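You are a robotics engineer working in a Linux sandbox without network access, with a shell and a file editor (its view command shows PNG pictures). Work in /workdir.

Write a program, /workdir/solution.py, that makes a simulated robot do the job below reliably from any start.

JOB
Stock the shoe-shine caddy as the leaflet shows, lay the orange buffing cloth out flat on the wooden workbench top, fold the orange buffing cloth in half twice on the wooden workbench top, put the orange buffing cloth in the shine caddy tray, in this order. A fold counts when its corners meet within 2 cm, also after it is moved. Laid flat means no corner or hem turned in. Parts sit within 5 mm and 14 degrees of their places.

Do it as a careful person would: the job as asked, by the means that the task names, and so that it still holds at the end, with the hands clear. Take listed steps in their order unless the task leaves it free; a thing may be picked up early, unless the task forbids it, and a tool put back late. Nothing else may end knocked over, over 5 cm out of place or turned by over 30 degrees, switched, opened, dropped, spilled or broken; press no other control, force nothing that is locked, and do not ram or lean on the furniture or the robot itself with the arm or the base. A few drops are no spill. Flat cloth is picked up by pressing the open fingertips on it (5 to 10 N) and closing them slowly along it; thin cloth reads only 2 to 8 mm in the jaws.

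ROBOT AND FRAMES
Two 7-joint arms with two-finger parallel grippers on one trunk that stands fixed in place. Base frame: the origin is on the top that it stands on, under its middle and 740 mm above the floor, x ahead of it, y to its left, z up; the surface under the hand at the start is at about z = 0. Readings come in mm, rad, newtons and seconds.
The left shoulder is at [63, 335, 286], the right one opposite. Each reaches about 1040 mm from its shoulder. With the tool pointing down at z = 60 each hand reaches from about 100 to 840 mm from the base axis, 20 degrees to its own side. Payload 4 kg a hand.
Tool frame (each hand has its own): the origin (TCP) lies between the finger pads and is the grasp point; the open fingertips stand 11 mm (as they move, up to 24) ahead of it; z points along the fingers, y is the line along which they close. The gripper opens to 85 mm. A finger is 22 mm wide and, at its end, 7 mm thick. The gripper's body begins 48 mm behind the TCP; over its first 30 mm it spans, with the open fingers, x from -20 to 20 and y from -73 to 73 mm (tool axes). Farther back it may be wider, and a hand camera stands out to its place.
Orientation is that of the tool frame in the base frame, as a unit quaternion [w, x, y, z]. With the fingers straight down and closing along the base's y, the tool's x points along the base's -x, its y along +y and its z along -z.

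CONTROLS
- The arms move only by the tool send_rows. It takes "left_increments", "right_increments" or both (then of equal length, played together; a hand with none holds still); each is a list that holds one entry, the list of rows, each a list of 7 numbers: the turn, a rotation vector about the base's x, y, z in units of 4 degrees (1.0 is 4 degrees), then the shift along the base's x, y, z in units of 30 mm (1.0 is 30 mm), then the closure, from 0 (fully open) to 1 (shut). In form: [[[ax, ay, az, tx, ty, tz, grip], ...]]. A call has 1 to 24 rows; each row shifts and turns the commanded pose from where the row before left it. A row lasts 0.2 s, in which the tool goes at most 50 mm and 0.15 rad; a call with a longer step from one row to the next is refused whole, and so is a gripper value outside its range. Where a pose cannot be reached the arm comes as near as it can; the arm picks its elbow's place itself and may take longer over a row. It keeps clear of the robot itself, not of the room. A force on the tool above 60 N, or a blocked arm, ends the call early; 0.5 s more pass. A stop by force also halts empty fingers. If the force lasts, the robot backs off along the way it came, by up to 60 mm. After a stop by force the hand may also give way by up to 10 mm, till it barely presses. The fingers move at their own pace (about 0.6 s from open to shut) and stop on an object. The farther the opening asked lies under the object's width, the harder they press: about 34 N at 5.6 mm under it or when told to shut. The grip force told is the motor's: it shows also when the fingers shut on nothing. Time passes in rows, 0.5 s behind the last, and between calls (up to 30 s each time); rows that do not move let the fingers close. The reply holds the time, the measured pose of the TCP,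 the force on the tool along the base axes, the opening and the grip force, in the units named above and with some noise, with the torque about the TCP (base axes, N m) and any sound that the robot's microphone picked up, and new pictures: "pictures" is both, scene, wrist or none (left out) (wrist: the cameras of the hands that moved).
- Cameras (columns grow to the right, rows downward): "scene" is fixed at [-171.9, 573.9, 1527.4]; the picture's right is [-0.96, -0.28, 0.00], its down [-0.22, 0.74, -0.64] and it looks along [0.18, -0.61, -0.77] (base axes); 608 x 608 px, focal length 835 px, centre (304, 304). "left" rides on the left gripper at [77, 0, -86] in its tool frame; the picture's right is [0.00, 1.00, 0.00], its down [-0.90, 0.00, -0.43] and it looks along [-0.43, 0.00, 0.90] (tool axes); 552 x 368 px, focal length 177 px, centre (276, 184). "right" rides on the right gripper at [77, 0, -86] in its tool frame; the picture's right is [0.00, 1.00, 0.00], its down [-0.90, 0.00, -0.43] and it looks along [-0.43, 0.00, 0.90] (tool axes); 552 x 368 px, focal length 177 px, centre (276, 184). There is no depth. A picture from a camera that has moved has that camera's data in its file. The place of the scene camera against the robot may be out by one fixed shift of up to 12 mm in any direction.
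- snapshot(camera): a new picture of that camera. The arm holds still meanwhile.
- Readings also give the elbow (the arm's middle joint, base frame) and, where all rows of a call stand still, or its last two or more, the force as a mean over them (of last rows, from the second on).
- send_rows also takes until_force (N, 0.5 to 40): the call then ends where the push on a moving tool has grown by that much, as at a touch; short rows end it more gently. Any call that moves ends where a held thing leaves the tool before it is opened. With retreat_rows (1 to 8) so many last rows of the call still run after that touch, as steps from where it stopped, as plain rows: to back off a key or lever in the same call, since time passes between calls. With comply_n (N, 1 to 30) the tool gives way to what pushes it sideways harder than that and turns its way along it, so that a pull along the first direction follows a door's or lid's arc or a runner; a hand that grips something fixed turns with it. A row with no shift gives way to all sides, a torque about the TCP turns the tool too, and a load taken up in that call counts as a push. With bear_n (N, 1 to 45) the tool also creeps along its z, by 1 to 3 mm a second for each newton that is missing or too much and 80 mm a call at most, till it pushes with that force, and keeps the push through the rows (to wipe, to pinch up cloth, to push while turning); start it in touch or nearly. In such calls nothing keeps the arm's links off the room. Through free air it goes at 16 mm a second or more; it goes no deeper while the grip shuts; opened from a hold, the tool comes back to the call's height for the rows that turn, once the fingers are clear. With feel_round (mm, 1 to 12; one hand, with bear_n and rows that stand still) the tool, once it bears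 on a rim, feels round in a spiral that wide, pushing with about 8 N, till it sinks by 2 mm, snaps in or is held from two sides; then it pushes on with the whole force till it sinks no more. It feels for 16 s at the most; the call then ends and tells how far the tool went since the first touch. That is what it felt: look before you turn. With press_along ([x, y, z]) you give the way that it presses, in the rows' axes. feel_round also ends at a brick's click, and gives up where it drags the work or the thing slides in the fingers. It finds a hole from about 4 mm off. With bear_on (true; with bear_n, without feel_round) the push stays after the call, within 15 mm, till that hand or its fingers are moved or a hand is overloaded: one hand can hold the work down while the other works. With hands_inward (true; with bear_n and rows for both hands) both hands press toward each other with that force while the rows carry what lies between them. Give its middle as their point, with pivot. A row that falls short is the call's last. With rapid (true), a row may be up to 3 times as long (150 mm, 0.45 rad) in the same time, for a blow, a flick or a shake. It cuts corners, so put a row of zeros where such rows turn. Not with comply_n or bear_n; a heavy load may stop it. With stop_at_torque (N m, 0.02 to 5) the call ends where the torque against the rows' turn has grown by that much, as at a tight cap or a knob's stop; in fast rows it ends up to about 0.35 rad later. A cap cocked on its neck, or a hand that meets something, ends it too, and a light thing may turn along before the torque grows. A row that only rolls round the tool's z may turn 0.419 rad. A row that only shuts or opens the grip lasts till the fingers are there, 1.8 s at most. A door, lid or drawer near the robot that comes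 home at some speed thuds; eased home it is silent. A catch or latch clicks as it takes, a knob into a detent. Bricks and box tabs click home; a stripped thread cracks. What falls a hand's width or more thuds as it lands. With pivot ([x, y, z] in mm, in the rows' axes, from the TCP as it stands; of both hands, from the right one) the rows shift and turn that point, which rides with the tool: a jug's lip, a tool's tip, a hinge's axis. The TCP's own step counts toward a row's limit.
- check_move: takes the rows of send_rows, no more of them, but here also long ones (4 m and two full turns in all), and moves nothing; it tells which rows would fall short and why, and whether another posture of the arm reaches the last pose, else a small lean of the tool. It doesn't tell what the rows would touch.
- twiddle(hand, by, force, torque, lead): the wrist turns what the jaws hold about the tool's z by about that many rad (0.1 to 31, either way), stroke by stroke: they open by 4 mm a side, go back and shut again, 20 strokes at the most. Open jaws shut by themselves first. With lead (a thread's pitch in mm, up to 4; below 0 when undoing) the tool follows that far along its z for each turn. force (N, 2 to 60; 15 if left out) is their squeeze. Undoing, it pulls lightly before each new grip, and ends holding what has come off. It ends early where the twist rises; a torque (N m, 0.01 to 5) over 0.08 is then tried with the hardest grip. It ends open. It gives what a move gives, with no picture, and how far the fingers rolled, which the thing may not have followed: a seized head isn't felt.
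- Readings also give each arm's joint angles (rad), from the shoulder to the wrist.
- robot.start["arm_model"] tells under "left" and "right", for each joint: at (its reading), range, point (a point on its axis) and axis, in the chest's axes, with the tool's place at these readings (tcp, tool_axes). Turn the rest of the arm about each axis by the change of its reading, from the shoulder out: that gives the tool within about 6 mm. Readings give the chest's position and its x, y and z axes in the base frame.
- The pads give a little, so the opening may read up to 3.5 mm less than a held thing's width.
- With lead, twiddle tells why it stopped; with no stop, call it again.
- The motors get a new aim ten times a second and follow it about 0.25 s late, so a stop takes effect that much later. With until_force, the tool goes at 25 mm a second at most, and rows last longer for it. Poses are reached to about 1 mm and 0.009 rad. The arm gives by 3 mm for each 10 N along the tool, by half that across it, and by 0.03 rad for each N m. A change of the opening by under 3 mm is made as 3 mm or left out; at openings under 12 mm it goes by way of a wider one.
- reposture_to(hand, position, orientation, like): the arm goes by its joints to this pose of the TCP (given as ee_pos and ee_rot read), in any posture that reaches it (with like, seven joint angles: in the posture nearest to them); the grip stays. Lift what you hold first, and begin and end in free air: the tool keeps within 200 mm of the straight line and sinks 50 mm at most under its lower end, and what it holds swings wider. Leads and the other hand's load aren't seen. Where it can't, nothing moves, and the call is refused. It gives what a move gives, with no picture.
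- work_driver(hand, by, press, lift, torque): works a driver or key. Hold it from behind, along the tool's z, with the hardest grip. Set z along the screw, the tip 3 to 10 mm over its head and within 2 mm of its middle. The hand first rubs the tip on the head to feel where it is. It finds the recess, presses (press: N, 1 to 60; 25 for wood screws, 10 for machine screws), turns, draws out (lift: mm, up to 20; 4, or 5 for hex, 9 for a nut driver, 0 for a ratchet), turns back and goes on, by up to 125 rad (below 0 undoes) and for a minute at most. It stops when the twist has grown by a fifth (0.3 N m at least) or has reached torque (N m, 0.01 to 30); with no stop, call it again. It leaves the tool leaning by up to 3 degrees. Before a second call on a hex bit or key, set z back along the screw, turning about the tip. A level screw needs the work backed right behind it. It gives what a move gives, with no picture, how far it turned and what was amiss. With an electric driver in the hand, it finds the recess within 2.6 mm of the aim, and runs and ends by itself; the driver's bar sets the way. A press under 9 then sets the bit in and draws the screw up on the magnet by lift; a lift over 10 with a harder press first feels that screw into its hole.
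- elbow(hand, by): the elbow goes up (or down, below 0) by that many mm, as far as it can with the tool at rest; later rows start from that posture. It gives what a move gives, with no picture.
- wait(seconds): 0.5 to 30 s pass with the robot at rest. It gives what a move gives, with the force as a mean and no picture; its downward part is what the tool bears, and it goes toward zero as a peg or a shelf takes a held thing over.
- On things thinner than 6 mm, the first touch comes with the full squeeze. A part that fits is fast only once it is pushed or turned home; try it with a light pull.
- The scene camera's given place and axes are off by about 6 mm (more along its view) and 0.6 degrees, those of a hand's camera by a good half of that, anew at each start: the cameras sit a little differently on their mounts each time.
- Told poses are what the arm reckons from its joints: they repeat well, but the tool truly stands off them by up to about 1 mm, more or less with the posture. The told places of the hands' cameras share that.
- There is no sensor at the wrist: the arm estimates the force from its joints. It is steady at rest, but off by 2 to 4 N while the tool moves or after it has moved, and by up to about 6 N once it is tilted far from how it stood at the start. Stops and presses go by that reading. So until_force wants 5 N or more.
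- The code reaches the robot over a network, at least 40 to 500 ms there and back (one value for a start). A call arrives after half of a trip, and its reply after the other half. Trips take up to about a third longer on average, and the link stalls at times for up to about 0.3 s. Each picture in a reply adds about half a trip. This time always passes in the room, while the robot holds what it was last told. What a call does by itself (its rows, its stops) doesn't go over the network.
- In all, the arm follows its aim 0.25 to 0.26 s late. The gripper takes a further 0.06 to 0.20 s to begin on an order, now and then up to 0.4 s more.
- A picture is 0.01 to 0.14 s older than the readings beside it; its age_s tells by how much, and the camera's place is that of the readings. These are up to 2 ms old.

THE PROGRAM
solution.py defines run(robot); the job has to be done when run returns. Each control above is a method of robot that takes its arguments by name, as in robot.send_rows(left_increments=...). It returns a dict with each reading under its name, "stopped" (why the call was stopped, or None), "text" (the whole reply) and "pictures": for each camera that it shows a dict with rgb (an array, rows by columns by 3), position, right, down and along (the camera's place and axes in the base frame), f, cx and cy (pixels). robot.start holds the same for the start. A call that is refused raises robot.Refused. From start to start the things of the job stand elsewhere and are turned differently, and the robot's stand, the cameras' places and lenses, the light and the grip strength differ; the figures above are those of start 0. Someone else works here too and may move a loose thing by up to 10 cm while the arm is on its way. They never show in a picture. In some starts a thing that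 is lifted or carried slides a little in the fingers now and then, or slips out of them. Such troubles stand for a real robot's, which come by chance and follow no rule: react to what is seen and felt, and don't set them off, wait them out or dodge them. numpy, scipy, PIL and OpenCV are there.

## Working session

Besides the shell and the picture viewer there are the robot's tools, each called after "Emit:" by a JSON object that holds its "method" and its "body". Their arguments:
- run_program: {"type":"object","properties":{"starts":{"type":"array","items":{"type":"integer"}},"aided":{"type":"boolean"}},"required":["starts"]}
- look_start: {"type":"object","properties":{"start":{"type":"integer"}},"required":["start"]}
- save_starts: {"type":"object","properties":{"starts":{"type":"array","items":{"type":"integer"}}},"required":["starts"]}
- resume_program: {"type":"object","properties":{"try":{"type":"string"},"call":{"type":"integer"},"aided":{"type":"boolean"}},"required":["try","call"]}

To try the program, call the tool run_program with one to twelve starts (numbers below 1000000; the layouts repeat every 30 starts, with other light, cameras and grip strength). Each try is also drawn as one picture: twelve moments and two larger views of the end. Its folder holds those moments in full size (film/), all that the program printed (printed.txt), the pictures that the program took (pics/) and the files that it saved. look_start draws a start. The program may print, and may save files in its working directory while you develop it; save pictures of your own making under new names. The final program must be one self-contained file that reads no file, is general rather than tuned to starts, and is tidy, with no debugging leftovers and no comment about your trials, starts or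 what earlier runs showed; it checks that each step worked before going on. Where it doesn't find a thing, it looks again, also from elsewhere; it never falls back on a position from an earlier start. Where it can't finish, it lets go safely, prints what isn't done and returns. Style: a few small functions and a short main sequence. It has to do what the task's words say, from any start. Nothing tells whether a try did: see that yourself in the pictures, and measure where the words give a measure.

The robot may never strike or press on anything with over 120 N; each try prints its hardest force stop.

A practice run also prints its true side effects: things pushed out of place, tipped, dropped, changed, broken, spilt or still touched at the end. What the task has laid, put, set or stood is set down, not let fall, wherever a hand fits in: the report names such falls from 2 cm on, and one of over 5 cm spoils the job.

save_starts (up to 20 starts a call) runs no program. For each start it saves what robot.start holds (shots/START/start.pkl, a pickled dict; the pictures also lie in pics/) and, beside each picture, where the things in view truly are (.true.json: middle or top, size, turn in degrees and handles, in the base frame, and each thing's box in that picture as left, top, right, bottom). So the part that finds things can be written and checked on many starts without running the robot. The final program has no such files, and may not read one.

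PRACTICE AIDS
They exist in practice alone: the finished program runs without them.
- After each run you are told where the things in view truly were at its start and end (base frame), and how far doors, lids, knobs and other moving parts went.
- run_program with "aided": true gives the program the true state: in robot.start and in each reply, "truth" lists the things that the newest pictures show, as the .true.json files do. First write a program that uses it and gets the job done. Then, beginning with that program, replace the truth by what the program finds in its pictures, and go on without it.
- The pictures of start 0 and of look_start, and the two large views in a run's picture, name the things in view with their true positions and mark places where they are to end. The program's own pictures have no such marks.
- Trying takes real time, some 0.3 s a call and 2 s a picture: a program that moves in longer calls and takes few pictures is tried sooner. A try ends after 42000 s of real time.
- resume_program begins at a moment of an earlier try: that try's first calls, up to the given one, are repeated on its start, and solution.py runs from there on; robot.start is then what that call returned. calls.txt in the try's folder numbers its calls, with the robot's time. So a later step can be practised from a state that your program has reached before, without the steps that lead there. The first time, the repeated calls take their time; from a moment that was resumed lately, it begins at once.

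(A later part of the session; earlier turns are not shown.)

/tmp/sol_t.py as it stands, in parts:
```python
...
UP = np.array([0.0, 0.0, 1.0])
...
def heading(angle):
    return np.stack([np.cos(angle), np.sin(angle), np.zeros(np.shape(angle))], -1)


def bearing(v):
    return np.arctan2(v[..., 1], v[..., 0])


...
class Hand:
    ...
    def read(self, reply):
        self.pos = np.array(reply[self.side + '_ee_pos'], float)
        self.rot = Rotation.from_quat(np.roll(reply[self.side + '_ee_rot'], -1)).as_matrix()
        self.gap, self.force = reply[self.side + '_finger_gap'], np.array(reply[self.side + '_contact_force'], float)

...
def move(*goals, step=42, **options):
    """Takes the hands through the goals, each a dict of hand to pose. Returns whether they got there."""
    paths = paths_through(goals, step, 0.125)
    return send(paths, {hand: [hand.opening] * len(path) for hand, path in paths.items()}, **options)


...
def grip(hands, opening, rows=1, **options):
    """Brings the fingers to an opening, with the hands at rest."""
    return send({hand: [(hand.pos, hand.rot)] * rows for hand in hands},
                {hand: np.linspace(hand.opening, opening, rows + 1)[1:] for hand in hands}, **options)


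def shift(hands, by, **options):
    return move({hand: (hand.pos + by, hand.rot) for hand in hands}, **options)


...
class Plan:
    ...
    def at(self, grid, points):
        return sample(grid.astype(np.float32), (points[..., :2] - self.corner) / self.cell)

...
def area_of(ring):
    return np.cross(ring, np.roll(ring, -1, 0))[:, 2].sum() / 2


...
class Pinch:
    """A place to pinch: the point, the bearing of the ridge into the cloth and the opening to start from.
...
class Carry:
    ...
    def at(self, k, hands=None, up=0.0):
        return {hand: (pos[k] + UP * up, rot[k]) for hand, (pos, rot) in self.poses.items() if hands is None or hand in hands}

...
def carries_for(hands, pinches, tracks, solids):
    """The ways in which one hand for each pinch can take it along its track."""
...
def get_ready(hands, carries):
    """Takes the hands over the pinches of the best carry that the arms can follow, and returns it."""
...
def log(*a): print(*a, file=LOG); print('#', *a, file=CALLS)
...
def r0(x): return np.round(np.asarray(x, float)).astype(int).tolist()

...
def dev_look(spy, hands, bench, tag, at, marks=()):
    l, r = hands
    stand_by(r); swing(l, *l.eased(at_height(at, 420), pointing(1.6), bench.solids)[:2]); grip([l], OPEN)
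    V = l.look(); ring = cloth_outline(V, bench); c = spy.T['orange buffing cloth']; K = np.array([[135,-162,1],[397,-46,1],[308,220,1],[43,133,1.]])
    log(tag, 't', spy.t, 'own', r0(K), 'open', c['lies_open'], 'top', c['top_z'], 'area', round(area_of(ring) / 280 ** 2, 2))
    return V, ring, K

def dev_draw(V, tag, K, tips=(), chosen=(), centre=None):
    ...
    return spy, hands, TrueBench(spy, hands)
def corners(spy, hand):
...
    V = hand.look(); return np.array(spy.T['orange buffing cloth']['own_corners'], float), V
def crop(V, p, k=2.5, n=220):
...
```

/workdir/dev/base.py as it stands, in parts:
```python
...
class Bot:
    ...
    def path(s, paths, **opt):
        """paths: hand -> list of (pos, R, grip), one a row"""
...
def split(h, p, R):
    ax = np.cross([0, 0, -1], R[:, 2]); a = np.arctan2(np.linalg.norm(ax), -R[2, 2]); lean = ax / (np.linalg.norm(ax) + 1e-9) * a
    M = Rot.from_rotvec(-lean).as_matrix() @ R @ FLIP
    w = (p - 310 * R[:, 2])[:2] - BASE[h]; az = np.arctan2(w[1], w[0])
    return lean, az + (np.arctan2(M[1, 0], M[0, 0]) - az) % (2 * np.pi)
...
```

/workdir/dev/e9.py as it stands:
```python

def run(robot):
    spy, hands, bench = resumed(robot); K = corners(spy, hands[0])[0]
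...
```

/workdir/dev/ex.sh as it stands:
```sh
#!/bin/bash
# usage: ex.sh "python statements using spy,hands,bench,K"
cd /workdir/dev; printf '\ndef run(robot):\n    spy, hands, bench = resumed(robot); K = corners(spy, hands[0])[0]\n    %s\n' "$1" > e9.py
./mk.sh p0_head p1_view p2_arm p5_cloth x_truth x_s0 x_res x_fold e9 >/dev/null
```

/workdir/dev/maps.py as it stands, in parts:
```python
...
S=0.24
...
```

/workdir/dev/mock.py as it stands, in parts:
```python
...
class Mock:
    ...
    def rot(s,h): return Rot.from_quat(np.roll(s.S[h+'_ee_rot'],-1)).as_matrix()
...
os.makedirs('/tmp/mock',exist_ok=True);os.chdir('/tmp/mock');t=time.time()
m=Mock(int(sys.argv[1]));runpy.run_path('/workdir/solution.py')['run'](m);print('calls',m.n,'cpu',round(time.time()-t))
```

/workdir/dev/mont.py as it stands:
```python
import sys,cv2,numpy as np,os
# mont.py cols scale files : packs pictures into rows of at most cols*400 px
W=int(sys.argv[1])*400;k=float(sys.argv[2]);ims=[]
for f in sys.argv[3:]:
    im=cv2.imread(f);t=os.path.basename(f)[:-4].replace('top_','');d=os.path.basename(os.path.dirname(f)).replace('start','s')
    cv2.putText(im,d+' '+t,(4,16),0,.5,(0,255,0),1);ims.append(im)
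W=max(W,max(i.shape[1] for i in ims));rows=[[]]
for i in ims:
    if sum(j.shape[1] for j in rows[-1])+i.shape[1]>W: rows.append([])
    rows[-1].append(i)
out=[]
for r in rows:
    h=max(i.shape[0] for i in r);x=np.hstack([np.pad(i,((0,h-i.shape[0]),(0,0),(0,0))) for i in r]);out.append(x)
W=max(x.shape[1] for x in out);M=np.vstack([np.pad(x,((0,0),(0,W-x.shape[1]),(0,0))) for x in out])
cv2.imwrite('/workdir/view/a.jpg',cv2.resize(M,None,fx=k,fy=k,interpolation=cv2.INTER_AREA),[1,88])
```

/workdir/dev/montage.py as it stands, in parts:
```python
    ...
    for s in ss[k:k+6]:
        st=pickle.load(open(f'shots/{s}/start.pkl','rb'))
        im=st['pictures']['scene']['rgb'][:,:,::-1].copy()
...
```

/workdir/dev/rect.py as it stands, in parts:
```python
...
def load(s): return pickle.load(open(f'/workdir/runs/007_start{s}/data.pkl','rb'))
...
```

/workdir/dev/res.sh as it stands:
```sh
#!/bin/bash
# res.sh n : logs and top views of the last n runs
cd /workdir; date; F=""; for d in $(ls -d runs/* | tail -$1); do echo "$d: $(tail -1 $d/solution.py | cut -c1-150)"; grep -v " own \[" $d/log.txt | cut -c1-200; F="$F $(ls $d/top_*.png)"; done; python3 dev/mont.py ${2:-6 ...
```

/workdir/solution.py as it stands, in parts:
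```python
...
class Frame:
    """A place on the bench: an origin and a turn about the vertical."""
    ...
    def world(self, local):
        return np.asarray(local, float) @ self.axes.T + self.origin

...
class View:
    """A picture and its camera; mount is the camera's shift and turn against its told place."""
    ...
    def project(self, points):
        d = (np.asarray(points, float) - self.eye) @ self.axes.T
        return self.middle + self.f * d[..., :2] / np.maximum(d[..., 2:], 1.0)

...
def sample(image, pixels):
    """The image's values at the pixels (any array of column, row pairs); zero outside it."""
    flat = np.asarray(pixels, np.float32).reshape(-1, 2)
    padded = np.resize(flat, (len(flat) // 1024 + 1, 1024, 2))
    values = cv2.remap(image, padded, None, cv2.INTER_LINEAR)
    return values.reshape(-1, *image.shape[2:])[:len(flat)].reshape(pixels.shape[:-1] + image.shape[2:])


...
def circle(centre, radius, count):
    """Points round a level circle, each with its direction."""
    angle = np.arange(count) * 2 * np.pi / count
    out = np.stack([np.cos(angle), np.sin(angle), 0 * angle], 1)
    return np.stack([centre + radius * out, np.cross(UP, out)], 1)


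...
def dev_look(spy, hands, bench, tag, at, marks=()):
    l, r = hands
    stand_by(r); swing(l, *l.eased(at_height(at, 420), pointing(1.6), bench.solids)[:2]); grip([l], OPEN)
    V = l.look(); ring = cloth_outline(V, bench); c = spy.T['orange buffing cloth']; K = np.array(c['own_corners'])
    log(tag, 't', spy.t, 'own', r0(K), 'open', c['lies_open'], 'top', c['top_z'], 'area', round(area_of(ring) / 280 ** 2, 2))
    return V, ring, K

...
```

View /workdir/view/a.jpg

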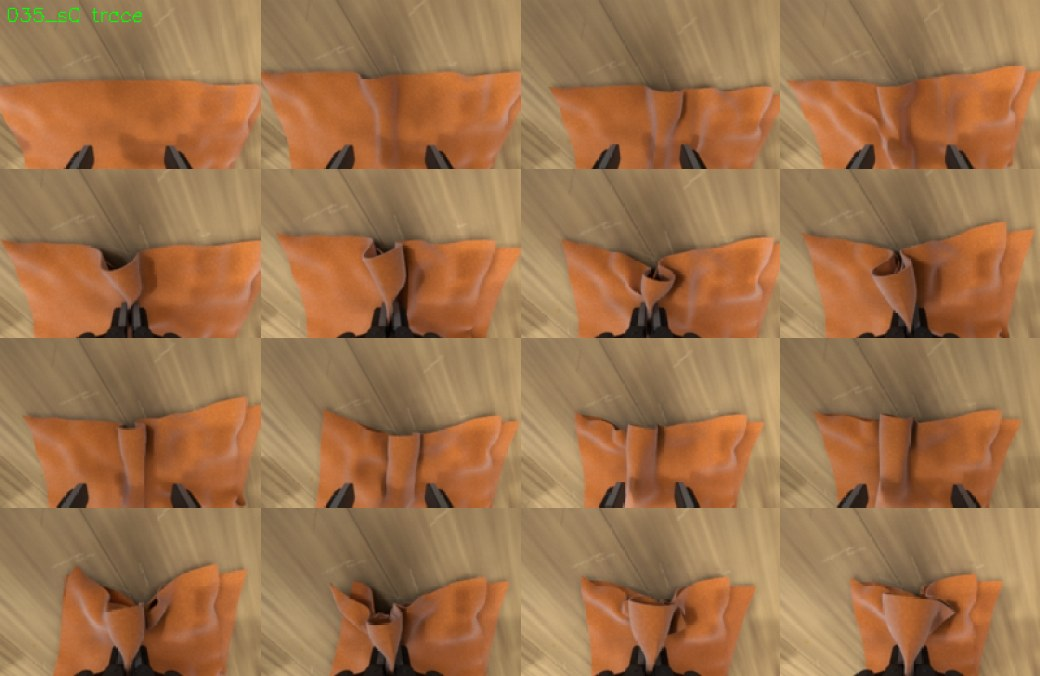

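```bash
cd /workdir
cat >> dev/x_fold.py <<'EOF'
def shape(spy, hands, bench, tag, at):
    V, ring, K = dev_look(spy, hands, bench, tag, at); dev_draw(V, tag, K, centre=ring.mean(0))
    log(tag, 'sides', r0(np.linalg.norm(K - np.roll(K, -1, 0), axis=1)), 'diag', r0(np.linalg.norm(K[:2] - K[2:], axis=1)), 'z', r0(K[:, 2]), 'open', spy.T['orange buffing cloth']['lies_open'], 'top', spy.T['orange buffing cloth']['top_z'], 'area', round(area_of(ring) / 9e4, 3)); return K
def tug(spy, hands, bench, a, b, inset=38, by=16, force=6):
    P = [Pinch(p, bearing(q - p), inset, 0, leeway=np.array([1, -1, 2]) * np.pi / 4) for p, q in ((a, b), (b, a))]
    cs = carries_for(hands, P, [((p.point - by * heading(p.inward) + 30 * UP)[None], [0]) for p in P], bench.solids)
    for c in cs: c.poses = {h: (pos[:2], rot[:2]) for h, (pos, rot) in c.poses.items()}
    c = get_ready(hands, cs)
    if not c: log('no tug', len(cs)); return
    hs = list(c.poses)
    for h in hs: h.opening = 0
    move(c.at(1, up=60)); move(c.at(1, up=4), step=20); grip(hs, 0, rows=4, bear_n=force)
    move({h: (h.pos - by * heading(p.inward), h.rot) for h, p in zip(hs, P)}, step=2.5, bear_n=force); log(' tug F', [r0(h.force) for h in hs], 'z', [r0(h.pos[2]) for h in hs])
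    shift(hs, UP * 30, step=8); move(c.at(0))
def smooth(spy, hands, bench, K):
    K = shape(spy, hands, bench, 'a', K.mean(0))
    for n in range(3):
        d = np.linalg.norm(K[:2] - K[2:], axis=1); i = d.argmin() if n == 0 else 1 - i
        tug(spy, hands, bench, K[i] * [1, 1, 0], K[i + 2] * [1, 1, 0]); K = shape(spy, hands, bench, 'bcd'[n], K.mean(0))
    return K
EOF
dev/ex.sh "fold_a(spy, hands, bench, smooth(spy, hands, bench, K))"
cat > /tmp/t2.py <<'EOF'
import re,runpy,sys,os,numpy as np
s=open('/workdir/solution.py').read()
s=s.replace("def corners(spy, hand):\n","def corners(spy, hand):\n    spy.T['orange buffing cloth']['own_corners']=[[135,-162,1],[397,-46,1],[308,220,1],[43,133,1.]]\n")
s=s.replace("K = np.array(c['own_corners'])","K = np.array([[135,-162,1],[397,-46,1],[308,220,1],[43,133,1.]])")
open('/tmp/sol_t.py','w').write(s)
exec(open('/workdir/dev/mock.py').read().replace('/workdir/solution.py','/tmp/sol_t.py'))
EOF
python3 /tmp/t2.py 1 && cat /tmp/mock/log.txt | grep -v " own " | cut -c1-160
```

```text
calls 54 cpu 5
a sides [287, 280, 279, 309] diag [419, 397] z [1, 1, 1, 1] open 0.23 top 70.0 area 0.222
 tug F [[0, 0, 0], [0, 0, 0]] z [30, 32]
b sides [287, 280, 279, 309] diag [419, 397] z [1, 1, 1, 1] open 0.23 top 70.0 area 0.222
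 tug F [[0, 0, 0], [0, 0, 0]] z [32, 30]
c sides [287, 280, 279, 309] diag [419, 397] z [1, 1, 1, 1] open 0.23 top 70.0 area 0.222
 tug F [[0, 0, 0], [0, 0, 0]] z [30, 32]
d sides [287, 280, 279, 309] diag [419, 397] z [1, 1, 1, 1] open 0.23 top 70.0 area 0.222
 lane [298, -22] 15 merit 205 gaps [3, 3] [3, 3] lean [[[-3, 11], [0, 0]], [[0, 0], [0, 0]]]
f1 miss [[-278, -15, 0], [-283, -44, 0]] top 70.0 area 0.23
```

Emit:
{"method": "resume_program", "body": {"try": "030_start0", "call": 102, "aided": true}}

```text
start 0: the program crashed; ended at 412 s after 43 calls; force stops 0; side effects: none; picture: runs/036_start0/film.png
truly, at the start (base frame, mm): black polish tin middle [50.0, -776.0, 21.0], turned -118.0 degrees; tan polish tin middle [200.0, -712.0, 24.0], turned -90.0 degrees; leather cream bottle middle [117.0, -712.0, 48.0], turned -90.0 degrees; polish dauber middle [282.0, -753.0, 55.0], turned -126.0 degrees; orange buffing cloth middle [165.0, -146.0, 23.0], its own corners [[127.0, -121.0, 1.0], [72.0, -190.0, 13.0], [191.0, -102.0, 31.0], [194.0, -26.0, 1.0]], 22% lying open; wooden workbench top top [340.0, -340.0, 0.0], turned -90.0 degrees; shine caddy tray top [181.0, -535.0, 18.0], turned -90.0 degrees; shining board middle [145.0, -590.0, 6.0], turned -90.0 degrees; blue work t-shirt middle [482.0, 143.0, 44.0], its own corners (two of the hem, then the upper outer ends) [[388.0, 135.0, 4.0], [492.0, 161.0, 2.0], [401.0, 14.0, 12.0], [413.0, 202.0, 1.0]], the middle of its top edge [592.0, 111.0, 4.0], 12% lying open; wooden shine caddy middle [145.0, -535.0, 28.0], turned -90.0 degrees; caddy leaflet middle [479.0, -377.0, 133.0], turned -105.0 degrees
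truly, at the end (base frame, mm): black polish tin middle [50.0, -776.0, 21.0], turned -118.0 degrees; tan polish tin middle [200.0, -712.0, 24.0], turned -90.0 degrees; leather cream bottle middle [117.0, -712.0, 48.0], turned -90.0 degrees; polish dauber middle [282.0, -753.0, 55.0], turned -126.0 degrees; orange buffing cloth middle [168.0, -132.0, 1.0], its own corners [[171.0, -337.0, 1.0], [383.0, -140.0, 3.0], [166.0, 74.0, 6.0], [-48.0, -118.0, 1.0]], 95% lying open; wooden workbench top top [340.0, -340.0, 0.0], turned -90.0 degrees; shine caddy tray top [181.0, -535.0, 18.0], turned -90.0 degrees; caddy leaflet middle [479.0, -377.0, 133.0], turned -105.0 degrees; wooden shine caddy middle [145.0, -535.0, 28.0], turned -90.0 degrees; shining board middle [145.0, -590.0, 6.0], turned -90.0 degrees
Traceback (most recent call last):
  File "solution.py", line 897, in run
    fold_a(spy, hands, bench, smooth(spy, hands, bench, K))
    ~~~~~~^^^^^^^^^^^^^^^^^^^^^^^^^^^^^^^^^^^^^^^^^^^^^^^^^
  File "solution.py", line 774, in fold_a
    c = carry_out(spy, hands, bench, found, **k); n = c.n; u = heading(c.lane.yaw)
  File "solution.py", line 747, in carry_out
    c = get_ready(hands, found); hs = list(c.poses); ok = pinch_up(c); g = [h.gap for h in hs]
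                                           ^^^^^^^
AttributeError: 'NoneType' object has no attribute 'poses'
```

```bash
cd /workdir && dev/res.sh 1 5 0.8
```

```text
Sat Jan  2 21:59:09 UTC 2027
runs/036_start0:     fold_a(spy, hands, bench, smooth(spy, hands, bench, K))
a sides [295, 285, 289, 317] diag [419, 419] z [1, 2, 1, 1] open 0.95 top 23.0 area 0.957
 tug F [[-3, 0, 5], [3, 0, 6]] z [25, 26]
b sides [290, 307, 289, 313] diag [416, 432] z [1, 3, 8, 1] open 0.97 top 8.0 area 0.971
 tug F [[1, 0, 9], [-1, -3, 6]] z [26, 25]
c sides [296, 313, 294, 316] diag [435, 427] z [1, 7, 5, 1] open 1.0 top 8.0 area 1.01
 tug F [[-2, 1, 5], [3, 0, 6]] z [26, 26]
d sides [289, 305, 288, 310] diag [411, 432] z [1, 3, 6, 1] open 0.95 top 8.0 area 0.956
```

View /workdir/view/a.jpg

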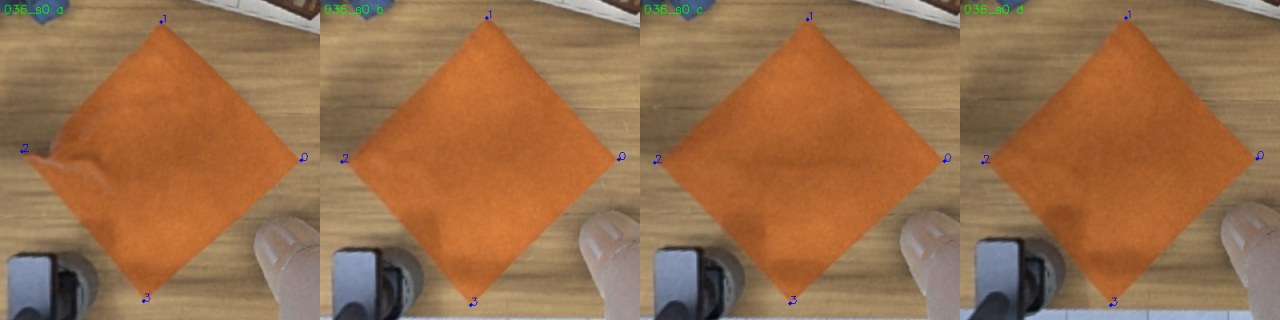

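```bash
cd /workdir
sed -n '/^def spots_at/,$p;/^def spreads_for/,/^def folds_for/p' dev/old_p5.py | head -90; grep -n "^def \|^[A-Z]* = " dev/old_p5.py | tr '\n' ' '; for s in runs/012_start*; do echo $s; grep " own " $s/log.txt | python3 -c "
import sys,re,numpy as np
for l in sys.stdin:
    K=np.array(eval(re.search(r'own (.*\]\])',l).group(1)));print(' ',l.split()[0],np.round(np.linalg.norm(K-np.roll(K,-1,0),axis=1)).astype(int),re.search(r'open \S+',l).group(0),end=';') if l[0]=='a' else 0
print()"; done
```

```text
def spreads_for(hands, bench, tips):
    spots = [(at_height(point, 1) + INSET * heading(inward), inward) for point, inward, _ in tips]
    found = []
    for (merit, square), pair in product(bench.squares[:12], (spots, spots[::-1])):
        swing_by = wrapped(square.yaw + np.pi / 2 - bearing(pair[0][0] - pair[1][0]))
        if abs(swing_by) < 2.0:
            tracks = [laying_track(spot, square, side) for spot, side in zip(pair, (1, -1))]
            twist = sum(max(0, abs(track[1][-1, 2] - swing_by) - 0.8) for track in tracks)
            for carry in carries_for(hands, pair, tracks, bench.solids):
                carry.merit += merit - 5 * abs(swing_by) - 15 * twist
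                carry.square = square
                found.append(carry)
    return found


def drags_for(hands, bench, tip):
    """The ways to lift the cloth by one tip and trail it out along a diagonal of a square."""
    spot, found = (at_height(tip[0], 1) + INSET * heading(tip[1]), tip[1]), []
    for (merit, square), slant in product(bench.squares[:12], (np.pi / 4, -np.pi / 4)):
        way = heading(square.yaw + slant)
        points = [square.origin + along * way + z * UP for along, z in ((-220, 390), (-50, 200), (130, 25), (160, 5))]
        lifted, by = at_height(spot[0], 390), wrapped(square.yaw + slant + np.pi - spot[1])
        track = np.r_[[lifted, (lifted + points[0]) / 2], points], times([0, by / 2] + [by] * 4, UP)
        for carry in carries_for(hands, [spot], [track], bench.solids):
            carry.merit += merit + 40 * abs(way[1]) - 3 * abs(by)
            carry.square = square; carry.room = 0
            found.append(carry)
    return found


def spread(carry, solids):
    """Picks the cloth up, stretches it between the hands and draws it onto the square. Returns the span."""
    held = pinch(carry)
    if len(held) < len(carry.poses):
        if held:
            let_go(held, solids)
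        return -1
    if len(held) == 1:
        move(carry.at(1, held, 60), *(carry.at(k) for k in range(2, 8)), step=30)
        let_go(held, solids)
        return 0
    way = unit(np.subtract(*(pos[-1] for pos, _ in carry.poses.values())) * [1, 1, 0])
    outward = dict(zip(carry.poses, (way, -way)))
    planned = np.linalg.norm(np.subtract(*(pos[-1] for pos, _ in carry.poses.values())))
    span = min(np.linalg.norm(held[0].pos - held[-1].pos), planned) if len(held) == 2 else planned

    def at(k, width):
        return {hand: (pos + outward[hand] * (width - planned) / 2, rot) for hand, (pos, rot) in carry.at(k, held).items()}

    move(carry.at(1, held, 60), step=20)
    move(carry.at(2, held), at(4, max(span, 190)))
    if len(held) == 2:
        widest = next((width for width in (360, 330, 300, 270) if all(
            hand.room(*pose, 30, solids) > 8 for k in range(4, 8) for hand, pose in at(k, width).items())), planned + 10)
        taut = not move(at(4, widest), step=10, until_force=5)
        span = np.linalg.norm(np.subtract(*(hand.pos + 24 * hand.rot[:, 2] for hand in held))) - 8 * taut
    move(*(at(k, span) for k in range(4, 8)), step=25)
    let_go(held, solids)
    return span


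def folds_for(hands, bench, spots, goals, height, roll=0.0):
5:CLOTH = 300.0 7:INSET = 26.0 31:PLAN = Plan(2.0) 34:def redness(rgb): 38:def cloth_outline(view, bench): 54:def area_of(ring): 58:def tips_of(ring): 81:def pinches_at(hand, point, yaws, solids): 92:def holds_for(hand, spot, track, solids, other=None): 114:def carries_for(hands, spots, tracks, solids): 133:def stand_by(hand): 141:def get_ready(hands, carries): 156:def pinch(carry): 174:def let_go(hands, solids, opening=40): 180:def corner_spot(square, front, side): 186:def squares_on(bench, hands): 207:def laying_track(spot, square, side): 216:def spreads_for(hands, bench, tips): 231:def drags_for(hands, bench, tip): 246:def spread(carry, solids): 277:def folds_for(hands, bench, spots, goals, height, roll=0.0): 287:def fold(carry, solids): runs/012_start0
  a0 [ 89 149  82 116] open 0.22;  a1 [152 218 138 195] open 0.42;  a2 [198 254 253 157] open 0.55;  a3 [159 230 292 236] open 0.71;  a4 [287 281 279 309] open 0.94;
runs/012_start1
  a0 [ 92 154 104 103] open 0.23;  a1 [14 94 25 68] open 0.17;  a2 [165 187 121 201] open 0.33;  a3 [262 276 254 267] open 0.48;  a4 [227 182 179 212] open 0.21;  a5 [114 209 205 110] open 0.25;  a6 [110 204 199 107] open 0.27;
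runs/012_start3
  a0 [ 74 169  69 109] open 0.22;  a1 [ 94  42  70 120] open 0.16;  a2 [138 150 105 210] open 0.32;  a3 [249 189 263 278] open 0.57;  a4 [242 243 264 238] open 0.79;  a5 [230 293 287 274] open 0.9;  a6 [258 293 282 276] open 0.94;
runs/012_start4
  a0 [ 72 175  53 132] open 0.25;  a1 [ 63 227 119 281] open 0.37;  a2 [ 86 281 120 288] open 0.48;  a3 [ 96 311 124 307] open 0.52;  a4 [267 295 272 303] open 0.94;
runs/012_start5
  a0 [ 84 148  58 128] open 0.22;  a1 [ 85 191 196 132] open 0.32;  a2 [ 47 273 201 194] open 0.38;  a3 [ 58 295 264 280] open 0.56;  a4 [194 301 275 277] open 0.91;  a5 [280 314 276 293] open 0.96;
runs/012_start7
  a0 [ 87 139  59 103] open 0.18;  a1 [193  99  71 139] open 0.34;  a2 [275 204 130 273] open 0.68;  a3 [264 278 279 300] open 0.9;  a4 [273 289 236 312] open 0.92;  a5 [225 226 205 251] open 0.39;  a6 [232 214 192 259] open 0.39;
```

```bash
cd /workdir && cat dev/maps.py | head -30; python3 - <<'EOF'
import json,glob
for s in list(range(30)):
    f=glob.glob(f'/workdir/shots/{s if s!=10 else 40}/**/*.true.json',recursive=True);T={}
    for g in f:
        j=json.load(open(g));j=j if isinstance(j,list) else j.get('things',j)
        for t in j: T[t['name']]=t
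    c=T.get('orange buffing cloth',{});L=T.get('caddy leaflet',{});S=T.get('blue work t-shirt',{})
    print(s,'cloth',[int(v) for v in c.get('centre',[])[:2]],c.get('lies_open'),'leaf',[int(v) for v in L.get('centre',[])[:2]],L.get('yaw'),'shirt',[int(v) for v in S.get('centre',[])[:2]],S.get('top_z'))
EOF
```

```text
import pickle,glob,numpy as np,cv2,json,os
ss=sorted(int(d) for d in os.listdir('shots'))
S=0.24
def px(p): return (int((450-p[1])*S),int((950-p[0])*S))
ims=[]
for s in ss:
    T={}
    for f in glob.glob(f'shots/{s}/pics/*.true.json'):
        for t in json.load(open(f))['things']: T[t['name']]=t
    im=np.full((int(1150*S),int(1500*S),3),255,np.uint8)
    for n,t in T.items():
        if 'corners' in t:
            cv2.fillPoly(im,[np.array([px(c) for c in t['corners']])],(0,128,255) if 'orange' in n else (200,80,0))
        else:
            c=np.array(t.get('centre',t.get('top')))[:2];a=np.radians(t['yaw']);u=np.array([np.cos(a),np.sin(a)]);v=np.array([-u[1],u[0]])
            sz=t['size']
            cv2.polylines(im,[np.array([px(c+i*u*sz[0]/2+j*v*sz[1]/2) for i,j in[(1,1),(1,-1),(-1,-1),(-1,1)]])],True,(0,0,255) if 'leaf' in n else (0,0,0))
    for p,r in(((0,0),55),((60,330),48),((60,-330),48)): cv2.circle(im,px(p),int(r*S),(100,100,100),-1)
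    cv2.putText(im,str(s),(5,20),0,0.7,(0,0,255),2)
    ims.append(im)
cv2.imwrite('view/a.png',np.vstack([np.hstack(ims[k:k+5]) for k in range(0,30,5)]))
0 cloth [165, -146] 0.22 leaf [479, -377] -105.0 shirt [482, 143] 144.0
1 cloth [244, -180] 0.23 leaf [500, -375] -94.0 shirt [482, 143] 144.0
2 cloth [213, -203] 0.25 leaf [514, -210] -30.0 shirt [] None
3 cloth [254, -198] 0.22 leaf [442, -398] -90.0 shirt [482, 143] 144.0
4 cloth [218, -194] 0.25 leaf [487, -371] -102.0 shirt [482, 143] 144.0
5 cloth [203, -126] 0.22 leaf [492, -365] -79.0 shirt [482, 143] 144.0
6 cloth [173, -191] 0.22 leaf [523, -228] -41.0 shirt [169, 159] 144.0
7 cloth [229, -167] 0.18 leaf [457, -445] -93.0 shirt [482, 143] 144.0
8 cloth [208, -179] 0.2 leaf [429, -290] -90.0 shirt [482, 143] 144.0
9 cloth [212, -175] 0.23 leaf [494, -399] -85.0 shirt [482, 143] 144.0
10 cloth [161, -175] 0.2 leaf [504, -382] -105.0 shirt [482, 143] 144.0
11 cloth [231, -113] 0.22 leaf [441, -433] -89.0 shirt [482, 143] 144.0
12 cloth [216, -225] 0.21 leaf [441, -165] -46.0 shirt [] None
13 cloth [148, -151] 0.21 leaf [461, -346] -93.0 shirt [482, 143] 144.0
14 cloth [194, -175] 0.23 leaf [494, -370] -85.0 shirt [482, 143] 144.0
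15 cloth [143, -162] 0.19 leaf [444, -335] -86.0 shirt [482, 143] 144.0
16 cloth [180, -225] 0.25 leaf [458, -356] -102.0 shirt [482, 143] 144.0
17 cloth [196, -159] 0.22 leaf [465, -317] -99.0 shirt [482, 143] 144.0
18 cloth [185, -99] 0.2 leaf [471, -348] -101.0 shirt [482, 143] 144.0
19 cloth [151, -139] 0.21 leaf [458, -284] -88.0 shirt [482, 143] 144.0
20 cloth [151, -175] 0.25 leaf [477, -379] -73.0 shirt [482, 143] 144.0
21 cloth [173, -132] 0.2 leaf [470, -405] -94.0 shirt [482, 143] 144.0
22 cloth [240, -199] 0.22 leaf [437, -163] -50.0 shirt [] None
23 cloth [244, -181] 0.22 leaf [452, -405] -92.0 shirt [482, 143] 144.0
24 cloth [237, -191] 0.22 leaf [472, -170] -47.0 shirt [] None
25 cloth [136, -159] 0.2 leaf [485, -408] -85.0 shirt [482, 143] 144.0
26 cloth [150, -144] 0.24 leaf [430, -253] -93.0 shirt [482, 143] 144.0
27 cloth [220, -148] 0.2 leaf [433, -347] -91.0 shirt [482, 143] 144.0
28 cloth [239, -151] 0.21 leaf [482, -423] -108.0 shirt [482, 143] 144.0
29 cloth [213, -196] 0.22 leaf [520, -208] -60.0 shirt [] None
```

```bash
cd /workdir && cat > /tmp/mb.py <<'EOF'
import os,pickle,numpy as np,sys,cv2;os.makedirs('/tmp/mock',exist_ok=True);os.chdir('/tmp/mock');G={};exec(open('/workdir/solution.py').read(),G);globals().update(G)
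sys.path.insert(0,'/workdir/dev');from rect import load
os.chdir('/workdir');ims=[]
for s in (2,6,12,22,26,1):
    D,T=load(s);st=pickle.load(open(f'shots/{s}/start.pkl','rb'))
    I,J=np.meshgrid(np.arange(420),np.arange(330));X=np.stack([900-J*3.6,650-I*3.6,I*0+0.],-1)
    im=sample(View(st['pictures']['scene']).rgb,View(st['pictures']['scene']).project(X)).copy()
    for d in D:
        if d['tag'] in('bench0','bench1','bench2','bench3'):
            V=View(d['pic']);p=V.project(X);ok=(p[...,1]<200)&(p[...,1]>0)&(abs(p[...,0]-276)<200);im[ok]=sample(V.rgb,p)[ok]
    px=lambda p:(int((650-p[1])/3.6),int((900-p[0])/3.6));L=T['caddy leaflet'];F=Frame(*L['centre'][:2],np.radians(L['yaw']));W=T['wooden workbench top'];B=Frame(*W['top'][:2],np.radians(W['yaw']))
    for f,a,b in((F,210,96),(B,725,395)): cv2.polylines(im,[np.array([px(f.world([i*a,j*b,0])) for i,j in[(1,1),(1,-1),(-1,-1),(-1,1)]])],True,(255,0,0))
    for p,r in(((0,0),50),((60,330),48),((60,-330),48)): cv2.circle(im,px(p),int(r/3.6),(0,255,0),1)
    if 'blue work t-shirt' in T: print(s,T['blue work t-shirt']['corners'])
    cv2.rectangle(im,(5,240),(5+int(300/3.6),240+int(300/3.6)),(255,255,0));cv2.putText(im,str(s),(5,20),0,.7,(255,0,0),2);ims.append(im[:,:,::-1])
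cv2.imwrite('view/a.jpg',np.vstack([np.hstack(ims[:3]),np.hstack(ims[3:])]))
EOF
python3 /tmp/mb.py
```

```text
2 [[300.0, 148.0, 2.0], [160.0, 257.0, 61.0], [55.0, 145.0, 3.0], [228.0, 9.0, 7.0]]
6 [[300.0, 147.0, 2.0], [161.0, 257.0, 61.0], [55.0, 145.0, 3.0], [228.0, 9.0, 7.0]]
12 [[300.0, 147.0, 2.0], [161.0, 257.0, 61.0], [55.0, 145.0, 3.0], [228.0, 9.0, 7.0]]
22 [[300.0, 148.0, 2.0], [160.0, 257.0, 61.0], [55.0, 145.0, 3.0], [228.0, 9.0, 7.0]]
26 [[567.0, 42.0, 2.0], [545.0, 218.0, 61.0], [392.0, 214.0, 3.0], [417.0, -5.0, 7.0]]
1 [[567.0, 42.0, 2.0], [545.0, 218.0, 61.0], [392.0, 214.0, 3.0], [417.0, -5.0, 7.0]]
```

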